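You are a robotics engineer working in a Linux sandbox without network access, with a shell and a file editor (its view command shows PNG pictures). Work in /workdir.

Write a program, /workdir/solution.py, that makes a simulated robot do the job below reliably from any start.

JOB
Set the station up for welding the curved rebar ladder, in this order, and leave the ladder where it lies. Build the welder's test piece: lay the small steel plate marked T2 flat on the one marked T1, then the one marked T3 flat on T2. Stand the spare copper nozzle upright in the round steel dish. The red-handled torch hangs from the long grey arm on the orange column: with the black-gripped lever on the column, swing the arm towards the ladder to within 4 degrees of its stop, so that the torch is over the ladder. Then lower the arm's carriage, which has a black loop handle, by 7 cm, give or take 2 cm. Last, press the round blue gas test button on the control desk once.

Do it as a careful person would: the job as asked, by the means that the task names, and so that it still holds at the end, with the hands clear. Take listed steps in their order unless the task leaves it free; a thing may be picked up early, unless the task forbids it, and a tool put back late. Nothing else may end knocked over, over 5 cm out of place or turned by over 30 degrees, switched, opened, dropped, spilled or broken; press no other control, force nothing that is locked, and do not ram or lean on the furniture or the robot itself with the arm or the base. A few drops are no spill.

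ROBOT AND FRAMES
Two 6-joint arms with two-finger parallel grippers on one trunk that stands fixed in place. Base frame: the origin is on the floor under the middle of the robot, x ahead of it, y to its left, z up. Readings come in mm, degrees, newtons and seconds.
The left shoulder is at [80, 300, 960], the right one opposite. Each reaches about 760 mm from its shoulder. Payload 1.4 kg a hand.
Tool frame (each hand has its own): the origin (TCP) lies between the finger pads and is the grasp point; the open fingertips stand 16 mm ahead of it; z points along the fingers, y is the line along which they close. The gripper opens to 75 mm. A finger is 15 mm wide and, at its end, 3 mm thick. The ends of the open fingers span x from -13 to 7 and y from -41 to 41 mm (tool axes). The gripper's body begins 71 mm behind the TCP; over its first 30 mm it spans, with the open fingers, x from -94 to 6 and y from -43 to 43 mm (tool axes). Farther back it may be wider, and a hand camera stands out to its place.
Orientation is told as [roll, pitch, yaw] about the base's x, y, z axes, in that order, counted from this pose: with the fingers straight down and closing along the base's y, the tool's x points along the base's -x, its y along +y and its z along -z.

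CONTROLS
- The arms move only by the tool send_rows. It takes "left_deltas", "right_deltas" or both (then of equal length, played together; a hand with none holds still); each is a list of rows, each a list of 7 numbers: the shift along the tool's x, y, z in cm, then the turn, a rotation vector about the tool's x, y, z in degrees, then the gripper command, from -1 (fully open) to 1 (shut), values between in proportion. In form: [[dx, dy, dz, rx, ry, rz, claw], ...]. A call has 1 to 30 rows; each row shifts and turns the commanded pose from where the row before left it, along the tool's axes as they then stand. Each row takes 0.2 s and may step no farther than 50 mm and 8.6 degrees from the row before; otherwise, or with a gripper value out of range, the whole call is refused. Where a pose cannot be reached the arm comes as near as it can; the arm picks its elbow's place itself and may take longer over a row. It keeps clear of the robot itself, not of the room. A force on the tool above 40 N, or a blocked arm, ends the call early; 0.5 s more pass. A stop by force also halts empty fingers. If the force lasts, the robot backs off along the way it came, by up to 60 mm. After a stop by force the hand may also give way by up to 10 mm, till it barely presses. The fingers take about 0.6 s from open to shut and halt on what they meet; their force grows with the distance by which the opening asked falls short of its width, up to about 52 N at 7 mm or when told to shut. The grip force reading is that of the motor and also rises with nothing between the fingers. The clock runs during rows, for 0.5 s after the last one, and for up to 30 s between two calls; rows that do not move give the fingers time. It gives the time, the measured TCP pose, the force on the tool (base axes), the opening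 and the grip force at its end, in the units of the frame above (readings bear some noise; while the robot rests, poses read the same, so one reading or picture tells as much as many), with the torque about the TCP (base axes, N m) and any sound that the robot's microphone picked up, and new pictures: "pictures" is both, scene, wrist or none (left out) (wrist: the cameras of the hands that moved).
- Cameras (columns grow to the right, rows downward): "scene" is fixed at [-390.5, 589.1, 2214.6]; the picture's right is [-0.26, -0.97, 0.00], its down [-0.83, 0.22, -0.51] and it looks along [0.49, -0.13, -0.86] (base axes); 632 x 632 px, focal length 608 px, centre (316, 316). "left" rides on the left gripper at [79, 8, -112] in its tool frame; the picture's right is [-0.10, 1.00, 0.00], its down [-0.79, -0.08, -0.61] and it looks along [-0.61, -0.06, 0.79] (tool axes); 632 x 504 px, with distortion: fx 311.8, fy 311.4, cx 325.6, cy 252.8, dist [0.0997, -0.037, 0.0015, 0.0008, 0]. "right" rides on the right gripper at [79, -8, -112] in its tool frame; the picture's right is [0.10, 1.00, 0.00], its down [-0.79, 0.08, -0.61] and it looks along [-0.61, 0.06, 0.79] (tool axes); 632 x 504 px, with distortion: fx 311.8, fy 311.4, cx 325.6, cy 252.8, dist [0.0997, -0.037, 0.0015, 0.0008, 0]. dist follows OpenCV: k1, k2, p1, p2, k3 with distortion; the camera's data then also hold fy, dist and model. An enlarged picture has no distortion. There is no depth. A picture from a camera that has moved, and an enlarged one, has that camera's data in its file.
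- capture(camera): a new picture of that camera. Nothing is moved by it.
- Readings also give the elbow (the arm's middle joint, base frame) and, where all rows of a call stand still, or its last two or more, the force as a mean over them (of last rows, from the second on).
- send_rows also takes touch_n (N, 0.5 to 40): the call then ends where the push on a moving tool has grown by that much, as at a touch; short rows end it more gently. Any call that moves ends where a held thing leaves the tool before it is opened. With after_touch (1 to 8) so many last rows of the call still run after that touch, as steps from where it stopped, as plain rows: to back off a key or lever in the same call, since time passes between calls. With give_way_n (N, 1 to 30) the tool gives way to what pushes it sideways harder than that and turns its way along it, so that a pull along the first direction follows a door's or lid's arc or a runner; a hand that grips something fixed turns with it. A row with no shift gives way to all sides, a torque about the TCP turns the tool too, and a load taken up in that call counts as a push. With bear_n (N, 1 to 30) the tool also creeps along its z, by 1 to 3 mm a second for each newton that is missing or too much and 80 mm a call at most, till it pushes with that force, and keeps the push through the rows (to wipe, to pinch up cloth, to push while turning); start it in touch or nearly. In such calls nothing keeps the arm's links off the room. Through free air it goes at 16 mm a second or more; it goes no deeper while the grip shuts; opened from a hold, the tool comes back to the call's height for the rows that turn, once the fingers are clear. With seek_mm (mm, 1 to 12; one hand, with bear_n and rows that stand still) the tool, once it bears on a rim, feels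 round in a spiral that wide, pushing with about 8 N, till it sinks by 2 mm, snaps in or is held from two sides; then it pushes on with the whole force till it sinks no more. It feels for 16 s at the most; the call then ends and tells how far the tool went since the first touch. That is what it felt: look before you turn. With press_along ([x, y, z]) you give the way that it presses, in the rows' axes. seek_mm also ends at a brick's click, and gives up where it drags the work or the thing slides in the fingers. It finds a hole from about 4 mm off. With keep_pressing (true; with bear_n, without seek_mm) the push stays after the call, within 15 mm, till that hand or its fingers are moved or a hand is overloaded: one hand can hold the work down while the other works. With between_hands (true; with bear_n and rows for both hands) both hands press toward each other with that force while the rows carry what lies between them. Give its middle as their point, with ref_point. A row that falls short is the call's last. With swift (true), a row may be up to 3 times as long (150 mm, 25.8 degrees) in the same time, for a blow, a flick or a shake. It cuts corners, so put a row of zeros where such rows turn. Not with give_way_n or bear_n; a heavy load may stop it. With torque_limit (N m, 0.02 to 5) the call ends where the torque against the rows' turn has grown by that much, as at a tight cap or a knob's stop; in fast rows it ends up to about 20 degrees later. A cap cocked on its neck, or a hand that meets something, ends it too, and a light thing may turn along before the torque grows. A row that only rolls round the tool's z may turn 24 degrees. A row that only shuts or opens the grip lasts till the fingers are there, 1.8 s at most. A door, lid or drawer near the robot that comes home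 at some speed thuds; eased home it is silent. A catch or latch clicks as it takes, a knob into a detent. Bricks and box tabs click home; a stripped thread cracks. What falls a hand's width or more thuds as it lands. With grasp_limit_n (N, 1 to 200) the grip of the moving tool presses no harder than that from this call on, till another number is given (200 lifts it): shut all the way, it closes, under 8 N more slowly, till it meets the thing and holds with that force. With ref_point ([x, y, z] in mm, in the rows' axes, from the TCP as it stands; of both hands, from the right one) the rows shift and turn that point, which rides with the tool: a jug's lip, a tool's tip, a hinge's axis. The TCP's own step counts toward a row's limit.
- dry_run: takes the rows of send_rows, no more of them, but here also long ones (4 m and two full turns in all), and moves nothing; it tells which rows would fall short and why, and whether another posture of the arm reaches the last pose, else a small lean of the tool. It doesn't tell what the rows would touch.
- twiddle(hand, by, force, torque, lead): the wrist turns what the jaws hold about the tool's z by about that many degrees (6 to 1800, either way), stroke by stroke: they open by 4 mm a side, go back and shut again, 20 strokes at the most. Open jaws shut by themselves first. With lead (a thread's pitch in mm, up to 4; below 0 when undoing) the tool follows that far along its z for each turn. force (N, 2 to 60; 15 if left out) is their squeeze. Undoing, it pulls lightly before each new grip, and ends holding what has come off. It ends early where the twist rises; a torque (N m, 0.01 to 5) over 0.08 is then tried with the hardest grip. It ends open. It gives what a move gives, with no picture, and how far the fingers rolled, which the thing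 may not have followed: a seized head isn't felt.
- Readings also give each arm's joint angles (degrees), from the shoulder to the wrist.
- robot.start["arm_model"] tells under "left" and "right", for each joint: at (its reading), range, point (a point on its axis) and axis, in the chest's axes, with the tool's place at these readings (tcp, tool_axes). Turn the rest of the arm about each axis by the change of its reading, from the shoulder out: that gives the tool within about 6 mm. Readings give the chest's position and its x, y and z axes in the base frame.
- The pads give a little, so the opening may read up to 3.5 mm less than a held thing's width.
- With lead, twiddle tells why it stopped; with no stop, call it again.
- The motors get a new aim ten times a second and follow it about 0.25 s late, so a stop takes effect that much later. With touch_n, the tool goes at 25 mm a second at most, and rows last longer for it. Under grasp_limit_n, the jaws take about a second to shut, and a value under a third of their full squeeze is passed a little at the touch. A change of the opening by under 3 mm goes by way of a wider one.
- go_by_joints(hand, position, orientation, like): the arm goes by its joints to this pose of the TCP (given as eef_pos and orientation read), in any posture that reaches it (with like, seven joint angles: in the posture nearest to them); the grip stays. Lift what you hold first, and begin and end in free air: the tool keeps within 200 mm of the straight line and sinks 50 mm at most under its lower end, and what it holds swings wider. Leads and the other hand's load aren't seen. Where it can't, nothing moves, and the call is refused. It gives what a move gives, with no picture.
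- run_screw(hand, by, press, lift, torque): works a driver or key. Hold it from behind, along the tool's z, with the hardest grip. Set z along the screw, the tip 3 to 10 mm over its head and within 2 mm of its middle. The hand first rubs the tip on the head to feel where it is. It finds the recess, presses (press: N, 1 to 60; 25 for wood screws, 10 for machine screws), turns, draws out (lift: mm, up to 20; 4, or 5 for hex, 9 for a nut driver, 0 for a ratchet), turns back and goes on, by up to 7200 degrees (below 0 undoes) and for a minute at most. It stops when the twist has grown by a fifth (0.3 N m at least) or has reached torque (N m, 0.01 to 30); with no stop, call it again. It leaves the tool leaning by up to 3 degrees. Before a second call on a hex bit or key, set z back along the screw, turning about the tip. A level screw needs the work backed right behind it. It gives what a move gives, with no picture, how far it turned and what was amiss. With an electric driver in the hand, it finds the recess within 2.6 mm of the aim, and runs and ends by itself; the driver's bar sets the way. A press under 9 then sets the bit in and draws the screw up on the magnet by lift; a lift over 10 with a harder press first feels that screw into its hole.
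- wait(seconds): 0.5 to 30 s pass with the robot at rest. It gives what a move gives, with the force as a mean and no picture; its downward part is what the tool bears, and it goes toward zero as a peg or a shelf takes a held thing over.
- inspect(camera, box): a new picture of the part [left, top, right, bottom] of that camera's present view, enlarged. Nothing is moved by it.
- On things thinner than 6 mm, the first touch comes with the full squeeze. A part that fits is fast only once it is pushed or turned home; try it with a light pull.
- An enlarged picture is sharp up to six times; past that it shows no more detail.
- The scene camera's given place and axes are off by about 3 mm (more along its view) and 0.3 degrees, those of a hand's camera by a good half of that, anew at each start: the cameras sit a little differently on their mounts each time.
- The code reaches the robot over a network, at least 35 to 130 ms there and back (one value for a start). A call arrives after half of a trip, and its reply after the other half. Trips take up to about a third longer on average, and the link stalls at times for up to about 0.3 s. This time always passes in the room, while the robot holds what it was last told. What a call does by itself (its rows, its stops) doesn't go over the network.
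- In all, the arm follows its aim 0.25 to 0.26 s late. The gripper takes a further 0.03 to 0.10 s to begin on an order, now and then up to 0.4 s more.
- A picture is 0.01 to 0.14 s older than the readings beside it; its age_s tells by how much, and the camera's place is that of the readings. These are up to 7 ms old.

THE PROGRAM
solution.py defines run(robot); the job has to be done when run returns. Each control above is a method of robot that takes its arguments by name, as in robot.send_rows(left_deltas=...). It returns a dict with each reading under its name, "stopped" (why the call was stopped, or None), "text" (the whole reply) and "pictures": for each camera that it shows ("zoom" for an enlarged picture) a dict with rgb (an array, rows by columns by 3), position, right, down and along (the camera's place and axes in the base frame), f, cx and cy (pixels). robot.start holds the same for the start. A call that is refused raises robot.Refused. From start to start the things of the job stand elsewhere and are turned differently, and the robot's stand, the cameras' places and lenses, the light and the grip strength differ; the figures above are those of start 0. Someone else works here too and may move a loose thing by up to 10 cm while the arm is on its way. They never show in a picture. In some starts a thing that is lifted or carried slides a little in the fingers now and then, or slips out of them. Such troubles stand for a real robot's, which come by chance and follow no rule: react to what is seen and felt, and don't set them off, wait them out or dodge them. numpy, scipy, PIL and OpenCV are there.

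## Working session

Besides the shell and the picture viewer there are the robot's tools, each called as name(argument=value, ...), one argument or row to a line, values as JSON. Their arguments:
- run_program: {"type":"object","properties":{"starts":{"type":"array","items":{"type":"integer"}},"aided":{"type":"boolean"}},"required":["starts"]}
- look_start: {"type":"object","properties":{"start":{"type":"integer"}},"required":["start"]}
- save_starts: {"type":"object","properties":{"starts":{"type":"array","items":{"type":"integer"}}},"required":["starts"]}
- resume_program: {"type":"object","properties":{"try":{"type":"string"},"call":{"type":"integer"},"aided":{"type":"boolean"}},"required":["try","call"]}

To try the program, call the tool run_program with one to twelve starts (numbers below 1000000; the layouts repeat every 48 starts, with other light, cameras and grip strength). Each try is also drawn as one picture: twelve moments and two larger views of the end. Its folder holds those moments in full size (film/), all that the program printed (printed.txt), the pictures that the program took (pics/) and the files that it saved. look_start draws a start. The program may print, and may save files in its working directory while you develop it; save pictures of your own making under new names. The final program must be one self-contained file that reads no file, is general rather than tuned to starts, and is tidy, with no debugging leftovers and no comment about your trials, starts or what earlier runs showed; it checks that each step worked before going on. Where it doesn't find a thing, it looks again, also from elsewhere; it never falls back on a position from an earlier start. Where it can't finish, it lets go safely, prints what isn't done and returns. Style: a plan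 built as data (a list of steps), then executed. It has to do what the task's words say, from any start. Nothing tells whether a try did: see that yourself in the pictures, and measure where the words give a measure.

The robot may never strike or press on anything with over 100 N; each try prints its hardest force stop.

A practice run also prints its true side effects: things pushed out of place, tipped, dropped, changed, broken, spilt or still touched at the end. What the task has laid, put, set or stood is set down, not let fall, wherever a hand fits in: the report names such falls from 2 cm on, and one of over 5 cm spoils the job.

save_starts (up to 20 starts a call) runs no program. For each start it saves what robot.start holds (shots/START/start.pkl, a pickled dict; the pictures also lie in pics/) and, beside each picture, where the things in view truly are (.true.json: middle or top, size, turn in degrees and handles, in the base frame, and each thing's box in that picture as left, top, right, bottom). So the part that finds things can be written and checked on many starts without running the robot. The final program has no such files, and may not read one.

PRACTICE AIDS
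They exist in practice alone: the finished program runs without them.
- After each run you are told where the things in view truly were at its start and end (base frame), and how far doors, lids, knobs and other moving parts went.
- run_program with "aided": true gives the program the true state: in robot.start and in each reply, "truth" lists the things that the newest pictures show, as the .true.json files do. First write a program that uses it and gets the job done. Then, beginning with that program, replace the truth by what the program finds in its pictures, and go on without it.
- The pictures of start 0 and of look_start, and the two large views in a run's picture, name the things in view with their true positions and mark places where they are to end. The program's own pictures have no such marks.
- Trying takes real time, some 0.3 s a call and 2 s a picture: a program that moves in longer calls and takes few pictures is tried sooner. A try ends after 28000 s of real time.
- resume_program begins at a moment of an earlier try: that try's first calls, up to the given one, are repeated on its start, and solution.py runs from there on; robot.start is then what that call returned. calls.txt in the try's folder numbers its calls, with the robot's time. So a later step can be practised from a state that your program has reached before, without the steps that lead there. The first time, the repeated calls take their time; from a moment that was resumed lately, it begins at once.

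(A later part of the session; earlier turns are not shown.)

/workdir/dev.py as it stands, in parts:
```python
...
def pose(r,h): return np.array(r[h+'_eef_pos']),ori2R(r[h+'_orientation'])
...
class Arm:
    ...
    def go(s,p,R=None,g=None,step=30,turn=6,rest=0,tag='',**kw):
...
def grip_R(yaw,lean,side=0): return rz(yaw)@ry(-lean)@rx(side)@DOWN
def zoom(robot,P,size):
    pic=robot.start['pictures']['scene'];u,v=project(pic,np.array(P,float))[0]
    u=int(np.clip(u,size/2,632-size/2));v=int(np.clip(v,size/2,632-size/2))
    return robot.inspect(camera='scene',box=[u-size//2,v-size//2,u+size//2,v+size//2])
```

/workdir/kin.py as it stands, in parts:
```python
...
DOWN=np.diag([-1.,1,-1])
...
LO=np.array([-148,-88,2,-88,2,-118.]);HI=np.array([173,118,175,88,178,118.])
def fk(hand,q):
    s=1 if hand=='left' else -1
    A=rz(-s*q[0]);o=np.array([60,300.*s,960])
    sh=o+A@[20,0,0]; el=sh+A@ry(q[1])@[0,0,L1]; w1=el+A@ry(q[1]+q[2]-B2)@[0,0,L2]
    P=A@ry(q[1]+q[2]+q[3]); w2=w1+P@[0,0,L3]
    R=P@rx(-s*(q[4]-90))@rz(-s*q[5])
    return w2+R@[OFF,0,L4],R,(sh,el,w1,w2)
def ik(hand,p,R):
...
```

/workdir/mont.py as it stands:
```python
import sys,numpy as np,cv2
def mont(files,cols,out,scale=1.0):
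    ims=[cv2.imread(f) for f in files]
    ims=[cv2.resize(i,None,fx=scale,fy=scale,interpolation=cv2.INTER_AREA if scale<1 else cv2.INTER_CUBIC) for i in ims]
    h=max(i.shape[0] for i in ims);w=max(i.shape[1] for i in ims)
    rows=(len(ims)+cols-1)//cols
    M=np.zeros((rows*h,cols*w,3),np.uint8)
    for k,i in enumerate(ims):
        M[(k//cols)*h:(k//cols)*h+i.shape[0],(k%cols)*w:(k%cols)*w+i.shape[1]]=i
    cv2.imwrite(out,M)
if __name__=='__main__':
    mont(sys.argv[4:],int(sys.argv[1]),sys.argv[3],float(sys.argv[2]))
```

run_program(
  starts=[2],
  aided=true,
)

```text
start 2: the program ran to its end; ended at 32 s after 43 calls; force stops 0; side effects: none; picture: runs/005_start2/film.png
truly, at the start (base frame, mm): steel test coupon middle [538.0, 213.0, 905.0], turned -8.0 degrees; steel test coupon middle [549.0, 94.0, 905.0], turned -30.0 degrees; steel test coupon middle [436.0, -20.0, 905.0], turned -121.0 degrees; copper gas nozzle middle [525.0, -424.0, 936.0], turned 133.0 degrees; steel parts dish middle [501.0, -190.0, 921.0], turned 116.0 degrees; torch swing lever middle [273.0, 952.0, 1192.0], turned to 25.0 degrees (shut 0.0, open 32.0); torch lift carriage middle [279.0, 909.0, 1257.0], slid to 90.0 (shut -8.0, open 100.0); gas test button middle [18.0, 725.0, 930.0], slid to -0.0 (shut 0.0, open 5.0); curved rebar ladder middle [1295.0, -295.0, 913.0], turned 180.0 degrees; wire brush middle [605.0, 460.0, 920.0], turned -87.0 degrees; spanner middle [665.0, 390.0, 904.0], turned -96.0 degrees
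truly, at the end (base frame, mm): steel test coupon middle [538.0, 213.0, 905.0], turned -8.0 degrees; steel test coupon middle [549.0, 94.0, 905.0], turned -30.0 degrees; steel test coupon middle [436.0, -20.0, 905.0], turned -121.0 degrees; copper gas nozzle middle [525.0, -424.0, 936.0], turned 133.0 degrees; steel parts dish middle [501.0, -190.0, 921.0], turned 116.0 degrees; torch swing lever middle [273.0, 952.0, 1192.0], turned to 25.0 degrees (shut 0.0, open 32.0); torch lift carriage middle [279.0, 909.0, 1257.0], slid to 90.0 (shut -8.0, open 100.0); gas test button middle [18.0, 725.0, 930.0], slid to -0.0 (shut 0.0, open 5.0); curved rebar ladder middle [1295.0, -295.0, 913.0], turned 180.0 degrees; spanner middle [665.0, 390.0, 904.0], turned -96.0 degrees; wire brush middle [605.0, 460.0, 920.0], turned -87.0 degrees; near outer centring finger middle [779.0, 189.0, 904.0], slid to 0.0 (shut 0.0, open 170.0); ribbed cross bar middle [655.0, -74.0, 904.0], turned -88.0 degrees; ribbed cross bar middle [685.0, -62.0, 904.0], turned -89.0 degrees; ribbed cross bar middle [715.0, -50.0, 904.0], turned -91.0 degrees
truly, parts that move: torch swing lever turns from 0 (shut) to 32 (open) degrees: 25 at the start, 25 to 25 on the way, 25 at the end; torch lift carriage slides from -8 (shut) to 100 (open) mm: 90 at the start, 90 to 90 on the way, 90 at the end; gas test button slides from 0 (shut) to 5 (open) mm: -0 at the start, -0 to -0 on the way, -0 at the end; near outer centring finger slides from 0 (shut) to 170 (open) mm: 0 at the start, 0 to 0 on the way, 0 at the end
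  0.  -0.1] F [-2.5, 0.5, -1.8] w 74.8 0.1 None
x2 left t 23.1 cmd [ 406.  296. 1076.] err [-98.6   1.6 -54.3] [-0.  -0.3  0. ] F [-4.1, 0.2, -2.8] w 74.8 0.0 None
x2 left t 23.9 cmd [ 408.  296. 1076.] err [-98.    1.4 -54.3] [-0.  -0.3  0. ] F [-2.7, 0.7, -1.8] w 74.8 0.1 None
x2 left t 24.7 cmd [ 410.  296. 1076.] err [-98.8   1.3 -54. ] [-0.  -0.4  0. ] F [-3.7, 0.4, -1.8] w 74.8 0.1 None
x2 left t 25.4 cmd [ 412.  296. 1076.] err [-98.2   1.5 -54.1] [-0.  -0.5 -0. ] F [-3.0, 0.2, -2.3] w 74.8 0.1 None
 left t 27.2 cmd [ 520.  200. 1020.] err [-94.8   1.1 -51.5] [-0.4 -0.6  0.2] F [5.0, 0.1, 3.0] w 74.8 0.0 None
time: 27.2
left_eef_pos: [425.2, 201.1, 968.5]
left_orientation: [-0.3, -30.7, -14.6]
left_contact_force: [5.0, 0.1, 3.0]
left_ft_torque: [-0.06, 0.04, 0.0]
left_grip_width: 74.8
left_grasp_force: 0.0
left_joint angles: [15.1, 4.9, 0.0, 104.6, 39.7, 90.0, 0.4]
left_elbow: [99.7, 289.7, 1222.5]
right_eef_pos: [244.1, -469.0, 1034.4]
right_orientation: [-2.0, -1.9, -0.1]
right_contact_force: [0.5, -0.1, -0.2]
right_ft_torque: [0.0, -0.05, -0.02]
right_grip_width: 75.0
right_grasp_force: 0.0
right_joint angles: [-36.2, 1.2, 0.0, 90.7, 85.4, 90.5, -36.1]
right_elbow: [81.8, -313.3, 1223.6]
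left joints allow a turn about the tool's z of: [120.0, -120.0]
chest position: [0.0, 0.1, 960.0]
chest axes: [[1.0, 0.0, 0.0], [0.0, 1.0, 0.0], [0.0, 0.0, 1.0]]
 left t 28.6 cmd [ 620.  200. 1000.] err [-98.8   0.3 -51.7] [ 0.  -0.1  0.1] F [-8.8, 1.2, -2.3] w 74.8 0.1 None
 left t 30.2 cmd [ 750.  200. 1000.] err [-96.8  -0.1 -46.2] [-0.1 -1.   0.2] F [-13.5, 1.5, -2.9] w 74.8 0.1 None
time: 30.2
left_eef_pos: [653.2, 199.9, 953.8]
left_orientation: [0.2, -46.0, -14.9]
left_contact_force: [-13.5, 1.5, -2.9]
left_ft_torque: [0.0, -0.1, 0.07]
left_grip_width: 74.8
left_grasp_force: 0.1
left_joint angles: [8.7, 45.4, 0.0, 56.8, 32.0, 85.8, -4.3]
left_elbow: [263.8, 268.8, 1146.0]
right_eef_pos: [244.1, -469.0, 1034.4]
right_orientation: [-2.0, -1.9, -0.1]
right_contact_force: [-0.3, -0.1, -0.8]
right_ft_torque: [0.01, 0.0, -0.01]
right_grip_width: 75.0
right_grasp_force: 0.1
right_joint angles: [-36.2, 1.2, 0.0, 90.7, 85.4, 90.5, -36.1]
right_elbow: [81.8, -313.3, 1223.6]
left joints allow a turn about the tool's z of: [110.0, -120.0]
chest position: [0.0, 0.1, 960.0]
chest axes: [[1.0, 0.0, 0.0], [0.0, 1.0, 0.0], [0.0, 0.0, 1.0]]
 left t 31.8 cmd [ 620.  200. 1000.] err [-92.2   1.2 -55.1] [ 0.2 -0.2 -0.3] F [5.6, -0.3, 0.9] w 74.8 0.1 None
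every row is in reach
```

```bash
cd /workdir; head -60 runs/005_start2/printed.txt | cut -c1-330; ls runs/005_start2 runs/005_start2/pics; head -20 runs/005_start2/calls.txt | cut -c1-200
```

```text
/workdir/runs/005_start2 ['.link', 'solution.py', 'printed.txt', 'pics']
<class 'list'> [{'name': 'steel test coupon', 'centre': [538.0, 213.0, 905.0], 'size': [70.0, 45.0, 10.0], 'yaw': -8.0, 'tilt': 0, 'foot_top_z': [900.0, 910.0]}, {'name': 'steel test coupon', 'centre': [549.0, 94.0, 905.0], 'size': [70.0, 45.0, 10.0], 'yaw': -30.0, 'tilt': 0, 'foot_top_z': [900.0, 910.0]}, {'name'
5.96 times; it has an f, cx and cy of its own
{'position': array([ 924.6, -355.1, 2040.1]), 'right': array([0.6358, 0.7719, 0.    ]), 'down': array([ 0.5906, -0.4865, -0.6438]), 'along': array([-0.4969,  0.4093, -0.7652]), 'f': 2947.5, 'cx': -536.6, 'cy': 793.0, 'age_s': 0.055} (632, 632, 3) ['stopped', 'text', '5.96 times; it has an f, cx and cy of its own', 'truth', 'pict
still left t 1.3 cmd [ 304.4  300.4 1033.1] err [0.  0.2 0. ] [0.  0.  0.1] F [0.2, -0.1, 0.4] w 74.8 0.0 None
still left t 2.0 cmd [ 304.4  300.4 1033.1] err [0.  0.2 0. ] [0.  0.  0.1] F [0.5, 0.5, 0.0] w 74.8 0.0 None
still left t 2.8 cmd [ 304.4  300.4 1033.1] err [0.  0.2 0. ] [0.  0.  0.1] F [0.7, 0.1, 0.1] w 74.8 0.1 None
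time: 2.8
left_eef_pos: [304.4, 300.6, 1033.1]
left_orientation: [-0.2, 0.3, 0.0]
left_contact_force: [0.7, 0.1, 0.1]
left_mean force: [0.02, 0.07, -0.11]
left_ft_torque: [-0.02, -0.04, 0.02]
left_grip_width: 74.8
left_grasp_force: 0.1
left_joint angles: [-0.3, 4.9, 0.0, 87.4, 88.0, 89.8, -0.3]
left_elbow: [98.7, 299.5, 1223.5]
right_eef_pos: [244.1, -469.0, 1034.4]
right_orientation: [-2.0, -1.9, -0.1]
right_contact_force: [-0.3, 0.5, -0.9]
right_mean force: [0.11, 0.04, -0.14]
right_ft_torque: [-0.03, 0.02, 0.02]
right_grip_width: 75.0
right_grasp_force: 0.1
right_joint angles: [-36.2, 1.2, 0.0, 90.7, 85.4, 90.5, -36.1]
right_elbow: [81.8, -313.3, 1223.6]
left joints allow a turn about the tool's z of: [100.0, -100.0]
chest position: [0.0, 0.1, 960.0]
chest axes: [[1.0, 0.0, 0.0], [0.0, 1.0, 0.0], [0.0, 0.0, 1.0]]
 left t 3.6 cmd [ 400.  300. 1080.] err [-95.3   0.4 -47. ] [-0.  -0.1  0. ] F [0.1, 0.6, 1.0] w 74.8 0.1 None
still left t 4.4 cmd [ 400.  300. 1080.] err [-95.3   0.4 -47. ] [-0.  -0.1  0. ] F [-0.1, -0.1, 0.8] w 74.8 0.0 None
still left t 5.2 cmd [ 400.  300. 1080.] err [-95.3   0.4 -47. ] [-0.  -0.1  0. ] F [0.2, 0.1, 1.1] w 74.8 0.0 None
up2 left t 5.9 cmd [ 400.  300. 1082.] err [-95.3   0.5 -49. ] [-0.  -0.1  0.1] F [-0.5, -0.2, 0.6] w 74.8 0.0 None
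up2 left t 6.7 cmd [ 400.  300. 1084.] err [-95.3   0.5 -51. ] [-0.  -0.1  0.1] F [0.3, -0.4, 0.3] w 74.8 0.0 None
up2 left t 7.5 cmd [ 400.  300. 1086.] err [-94.7   0.9 -53.1] [-0.  -0.4  0.1] F [2.3, 0.0, 0.3] w 74.8 0.0 None
up2 left t 8.3 cmd [ 400.  300. 1088.] err [-94.7   0.9 -55.1] [-0.  -0.4  0.1] F [2.5, -0.8, 1.8] w 74.8 0.1 None
y2 left t 9.1 cmd [ 400.  302. 1088.] err [-94.6  -0.3 -54.8] [-0.  -0.4  0.1] F [3.0, -1.4, 0.5] w 74.8 0.0 None
y2 left t 9.8 cmd [ 400.  304. 1088.] err [-94.8  -0.7 -54.9] [ 0.  -0.4  0.2] F [2.1, -1.0, 1.3] w 74.8 0.2 None
y2 left t 10.6 cmd [ 400.  306. 1088.] err [-94.3  -0.9 -55.1] [ 0.  -0.5  0.2] F [1.7, -2.0, -0.9] w 74.8 0.0 None
y2 left t 11.4 cmd [ 400.  308. 1088.] err [-94.2  -0.4 -54.8] [ 0.  -0.5  0.2] F [2.9, -1.7, 1.0] w 74.8 0.1 None
y-2 left t 12.2 cmd [ 400.  306. 1088.] err [-94.3   0.6 -55.1] [-0.  -0.5  0.1] F [1.2, 0.2, 0.5] w 74.8 0.2 None
y-2 left t 13.0 cmd [ 400.  304. 1088.] err [-94.3   1.9 -55.2] [-0.  -0.5 -0. ] F [1.0, 0.0, 0.4] w 74.8 0.1 None
y-2 left t 13.7 cmd [ 400.  302. 1088.] err [-94.4   2.1 -55. ] [-0.  -0.5 -0.1] F [0.8, 0.6, 0.0] w 74.8 0.0 None
y-2 left t 14.5 cmd [ 400.  300. 1088.] err [-94.4   2.1 -54.8] [-0.  -0.5 -0.1] F [1.2, 0.4, 0.1] w 74.8 0.0 None
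y-2 left t 15.3 cmd [ 400.  298. 1088.] err [-94.4   2.2 -54.9] [-0.  -0.5 -0.1] F [1.3, 0.8, 0.7] w 74.8 0.1 None
y-2 left t 16.1 cmd [ 400.  296. 1088.] err [-94.6   2.3 -55. ] [-0.  -0.5 -0.1] F [1.7, 1.1, 0.6] w 74.8 0.0 None
z-2 left t 16.9 cmd [ 400.  296. 1086.] err [-94.8   1.7 -54. ] [-0.1 -0.4 -0.1] F [1.6, 1.1, 0.6] w 74.8 0.0 None
z-2 left t 17.6 cmd [ 400.  296. 1084.] err [-94.7   1.9 -54. ] [-0.  -0.3 -0.1] F [3.4, 0.0, 2.4] w 74.8 0.1 None
z-2 left t 18.4 cmd [ 400.  296. 1082.] err [-94.8   1.9 -54.5] [-0.  -0.1 -0.1] F [2.7, 0.1, 1.3] w 74.8 0.1 None
z-2 left t 19.2 cmd [ 400.  296. 1080.] err [-94.7   1.6 -55.8] [-0.   0.  -0.1] F [5.1, 1.3, 1.8] w 74.8 0.1 None
z-2 left t 20.0 cmd [ 400.  296. 1078.] err [-94.7   1.5 -55.8] [-0.   0.  -0.1] F [2.9, -0.3, 2.3] w 74.8 0.1 None
z-2 left t 20.8 cmd [ 400.  296. 1076.] err [-94.5   1.7 -55. ] [-0.   0.  -0.1] F [4.1, 0.2, 1.9] w 74.8 0.0 None
x2 left t 21.5 cmd [ 402.  296. 1076.] err [-96.5   1.7 -55. ] [-0.   0.  -0.1] F [0.9, 0.0, -0.3] w 74.8 0.1 None
x2 left t 22.3 cmd [ 404.  296. 1076.] err [-98.3   1.4 -54.8] [-0.   0.  -0.1] F [-2.5, 0.5, -1.8] w 74.8 0.1 None
x2 left t 23.1 cmd [ 406.  296. 1076.] err [-98.6   1.6 -54.3] [-0.  -0.3  0. ] F [-4.1, 0.2, -2.8] w 74.8 0.0 None
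x2 left t 23.9 cmd [ 408.  296. 1076.] err [-98.    1.4 -54.3] [-0.  -0.3  0. ] F [-2.7, 0.7, -1.8] w 74.8 0.1 None
x2 left t 24.7 cmd [ 410.  296. 1076.] err [-98.8   1.3 -54. ] [-0.  -0.4  0. ] F [-3.7, 0.4, -1.8] w 74.8 0.1 None
x2 left t 25.4 cmd [ 412.  296. 1076.] err [-98.2   1.5 -54.1] [-0.  -0.5 -0. ] F [-3.0, 0.2, -2.3] w 74.8 0.1 None
 left t 27.2 cmd [ 520.  200. 1020.] err [-94.8   1.1 -51.5] [-0.4 -0.6  0.2] F [5.0, 0.1, 3.0] w 74.8 0.0 None
time: 27.2
runs/005_start2:
calls.txt
film
film.png
pics
printed.txt
solution.py

runs/005_start2/pics:
000_left.json
000_left.png
000_right.json
000_right.png
000_scene.json
000_scene.png
001_zoom.json
001_zoom.png
002_zoom.json
002_zoom.png
003_zoom.json
003_zoom.png
004_zoom.json
004_zoom.png
005_zoom.json
005_zoom.png
006_zoom.json
006_zoom.png
010_left.json
010_left.png
043_left.json
043_left.png
045_left.json
045_left.png
046_left.json
046_left.png
1 0.1 s inspect
2 0.1 s inspect
3 0.2 s inspect
4 0.3 s inspect
5 0.4 s inspect
6 0.5 s inspect
7 1.3 s send_rows
8 2.0 s send_rows
9 2.8 s send_rows
10 3.6 s send_rows
11 4.4 s send_rows
12 5.2 s send_rows
13 5.9 s send_rows
14 6.7 s send_rows
15 7.5 s send_rows
16 8.3 s send_rows
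17 9.1 s send_rows
18 9.8 s send_rows
19 10.6 s send_rows
20 11.4 s send_rows
```

```bash
cd /workdir; python3 -c "
from kin import *
print(ik('left',np.array([400,300,1080.]),DOWN),ik('left',np.array([328,300,1045.]),DOWN))"; python3 mont.py 3 1 v/m1.png runs/005_start2/pics/00[1-6]_zoom.png
```

```text
(array([ -0.        ,  38.35811335,  27.92160582, 113.72028083,
        90.        ,  -0.        ]), np.float64(512.3048408906556)) (array([-0.        , 10.59672673, 77.99441314, 91.40886014, 90.        ,
       -0.        ]), np.float64(437.2805163736431))
```

View /workdir/v/m1.png

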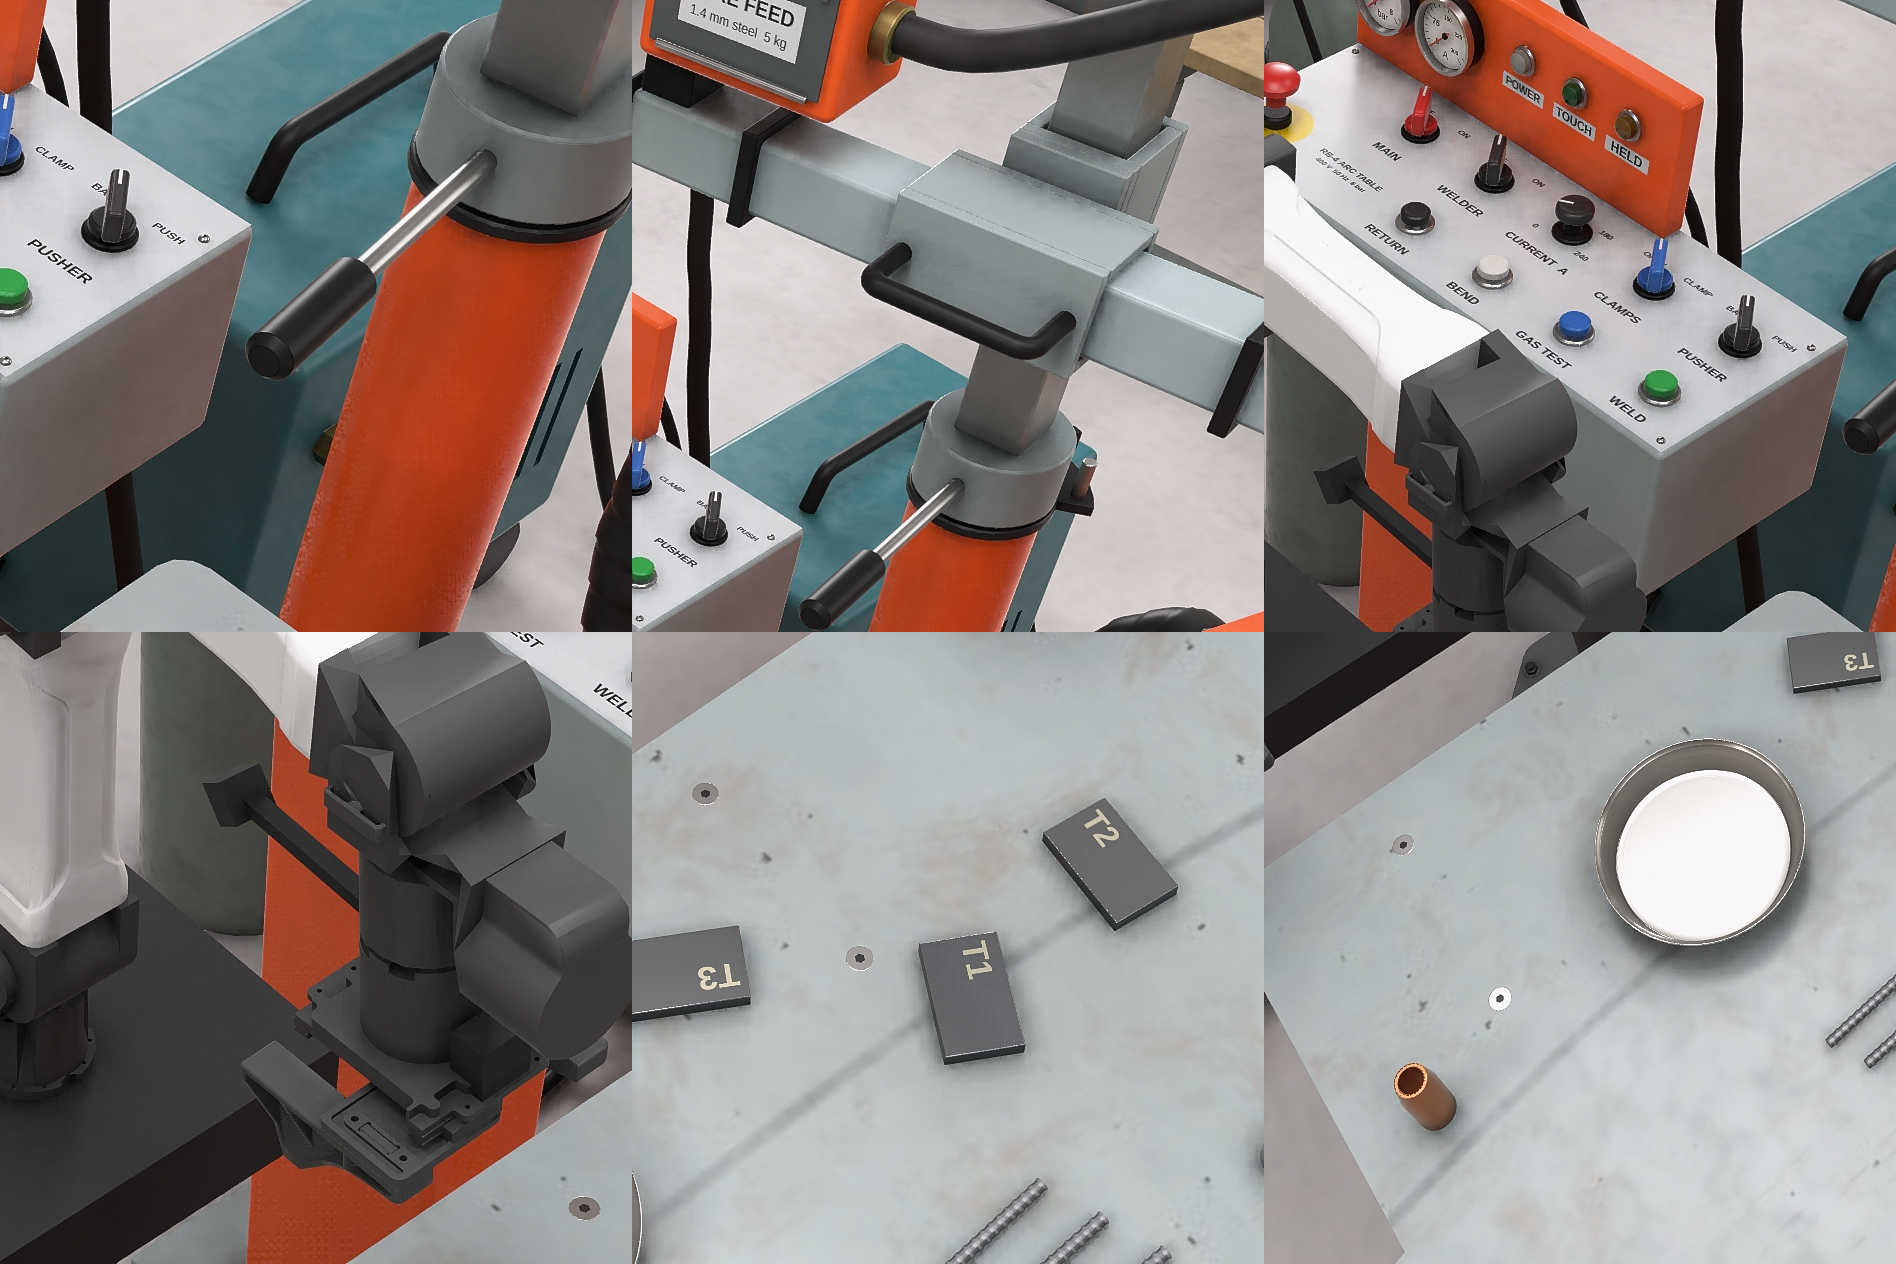

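```bash
cd /workdir; cat >> dev.py <<'E'
HANDPTS=np.array([[7,41,16],[7,-41,16],[-13,41,16],[-13,-41,16],[-94,43,-71],[-94,-43,-71],[6,43,-71],[6,-43,-71],[98,25,-100],[98,-25,-100],[85,25,-135],[85,-25,-135]],float)
def feasible(h,p,R,m=2,dmax=512):
    q,d=ik(h,np.array(p,float),R)
    return q if q is not None and d<dmax and (q>LO+m).all() and (q<HI-m).all() else None
def joint_rows(h,p0,R0,q1,g,step=35,turn=7):
    q0,_=ik(h,p0,R0)
    for n in range(1,200):
        ps=[fk(h,q0+(q1-q0)*i/n)[:2] for i in range(n+1)]
        if all(np.linalg.norm(a[0]-b[0])<step and np.degrees(Rot.from_matrix(a[1].T@b[1]).magnitude())<turn for a,b in zip(ps,ps[1:])): break
    rows=[[*(a[1].T@(b[0]-a[0])/10),*np.degrees(Rot.from_matrix(a[1].T@b[1]).as_rotvec()),g] for a,b in zip(ps,ps[1:])]
    return [[float(v) for v in r] for r in rows],min((p+HANDPTS@R.T)[:,2].min() for p,R in ps)
def goq(s,q,rest=1,**kw):
    rows,_=joint_rows(s.h,s.p,s.R,q,s.g);rows+=[[0,0,0,0,0,0,s.g]]*rest
    while rows:
        k=dict(kw)
        if len(rows)>30: k.pop('pictures',None)
        s.r=s.robot.send_rows(**{s.h+'_deltas':rows[:30]},**k);rows=rows[30:]
        if s.r['stopped']: print('STOP',s.r['stopped']);break
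    s.p,s.R=fk(s.h,q)[:2]
    p,Q=pose(s.r,s.h)
    print(s.h,'t',s.r['time'],'cmd',s.p.round(1),'err',(p-s.p).round(1),np.degrees(Rot.from_matrix(Q@s.R.T).as_rotvec()).round(1),'F',s.r[s.h+'_contact_force'],[k for k in s.r if ' ' in k and 'joint' not in k and 'chest' not in k and 'mean' not in k])
    return s.r
Arm.goq=goq
def park(h,az):
    s=1 if h=='left' else -1
    return np.array([-s*az,0,85,70,90,0.])
E
cat > solution.py <<'E'
import sys,os
sys.path.insert(0,'/workdir')
from dev import *
def run(robot):
    T=robot.start['truth']
    cs=[t for t in T if 'coupon' in t['name']]
    rng=np.random.default_rng(1)
    A={h:Arm(robot,h) for h in('left','right')}
    log=[]
    for h,a in A.items():
        if a.p[2]<1020: a.go([a.p[0],a.p[1],1020],grip_R(0,10))
        a.goq(park(h,0 if h=='left' else -45))
    mid=np.mean([c['centre'] for c in cs],0)
    zs=[]
    for d in [(0,0),(0,200),(0,-200),(-100,100),(-100,-100),(120,100),(120,-100)]:
        zs.append(zoom(robot,mid+[*d,0],140)['pictures']['zoom'])
    for h,a in A.items():
        n=0
        for k in range(3000):
            c=cs[rng.integers(len(cs))]
            o=np.array([60,300 if h=='left' else -300]);v=np.array(c['centre'][:2])-o
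            R=grip_R(np.degrees(np.arctan2(v[1],v[0]))+rng.uniform(-80,80),rng.uniform(-25,50),rng.uniform(-5,5))
            d=rng.uniform(170,280)
            cam=np.array([79,0,-112.]);ray=np.array([-rng.uniform(.2,.6),rng.uniform(-.2,.2),1]);ray/=np.linalg.norm(ray)
            p=np.array(c['centre'])-R@(cam+d*ray)
            q=feasible(h,p,R)
            if q is None: continue
            if joint_rows(h,a.p,a.R,q,-1)[1]<955: continue
            r=a.goq(q,pictures='wrist');log.append((h,q,r));n+=1
            if n==16: break
        a.goq(park(h,10 if h=='left' else -45))
    pickle.dump((robot.start,zs,log),open('log.pkl','wb'))
E
```

```text
(no output)
```

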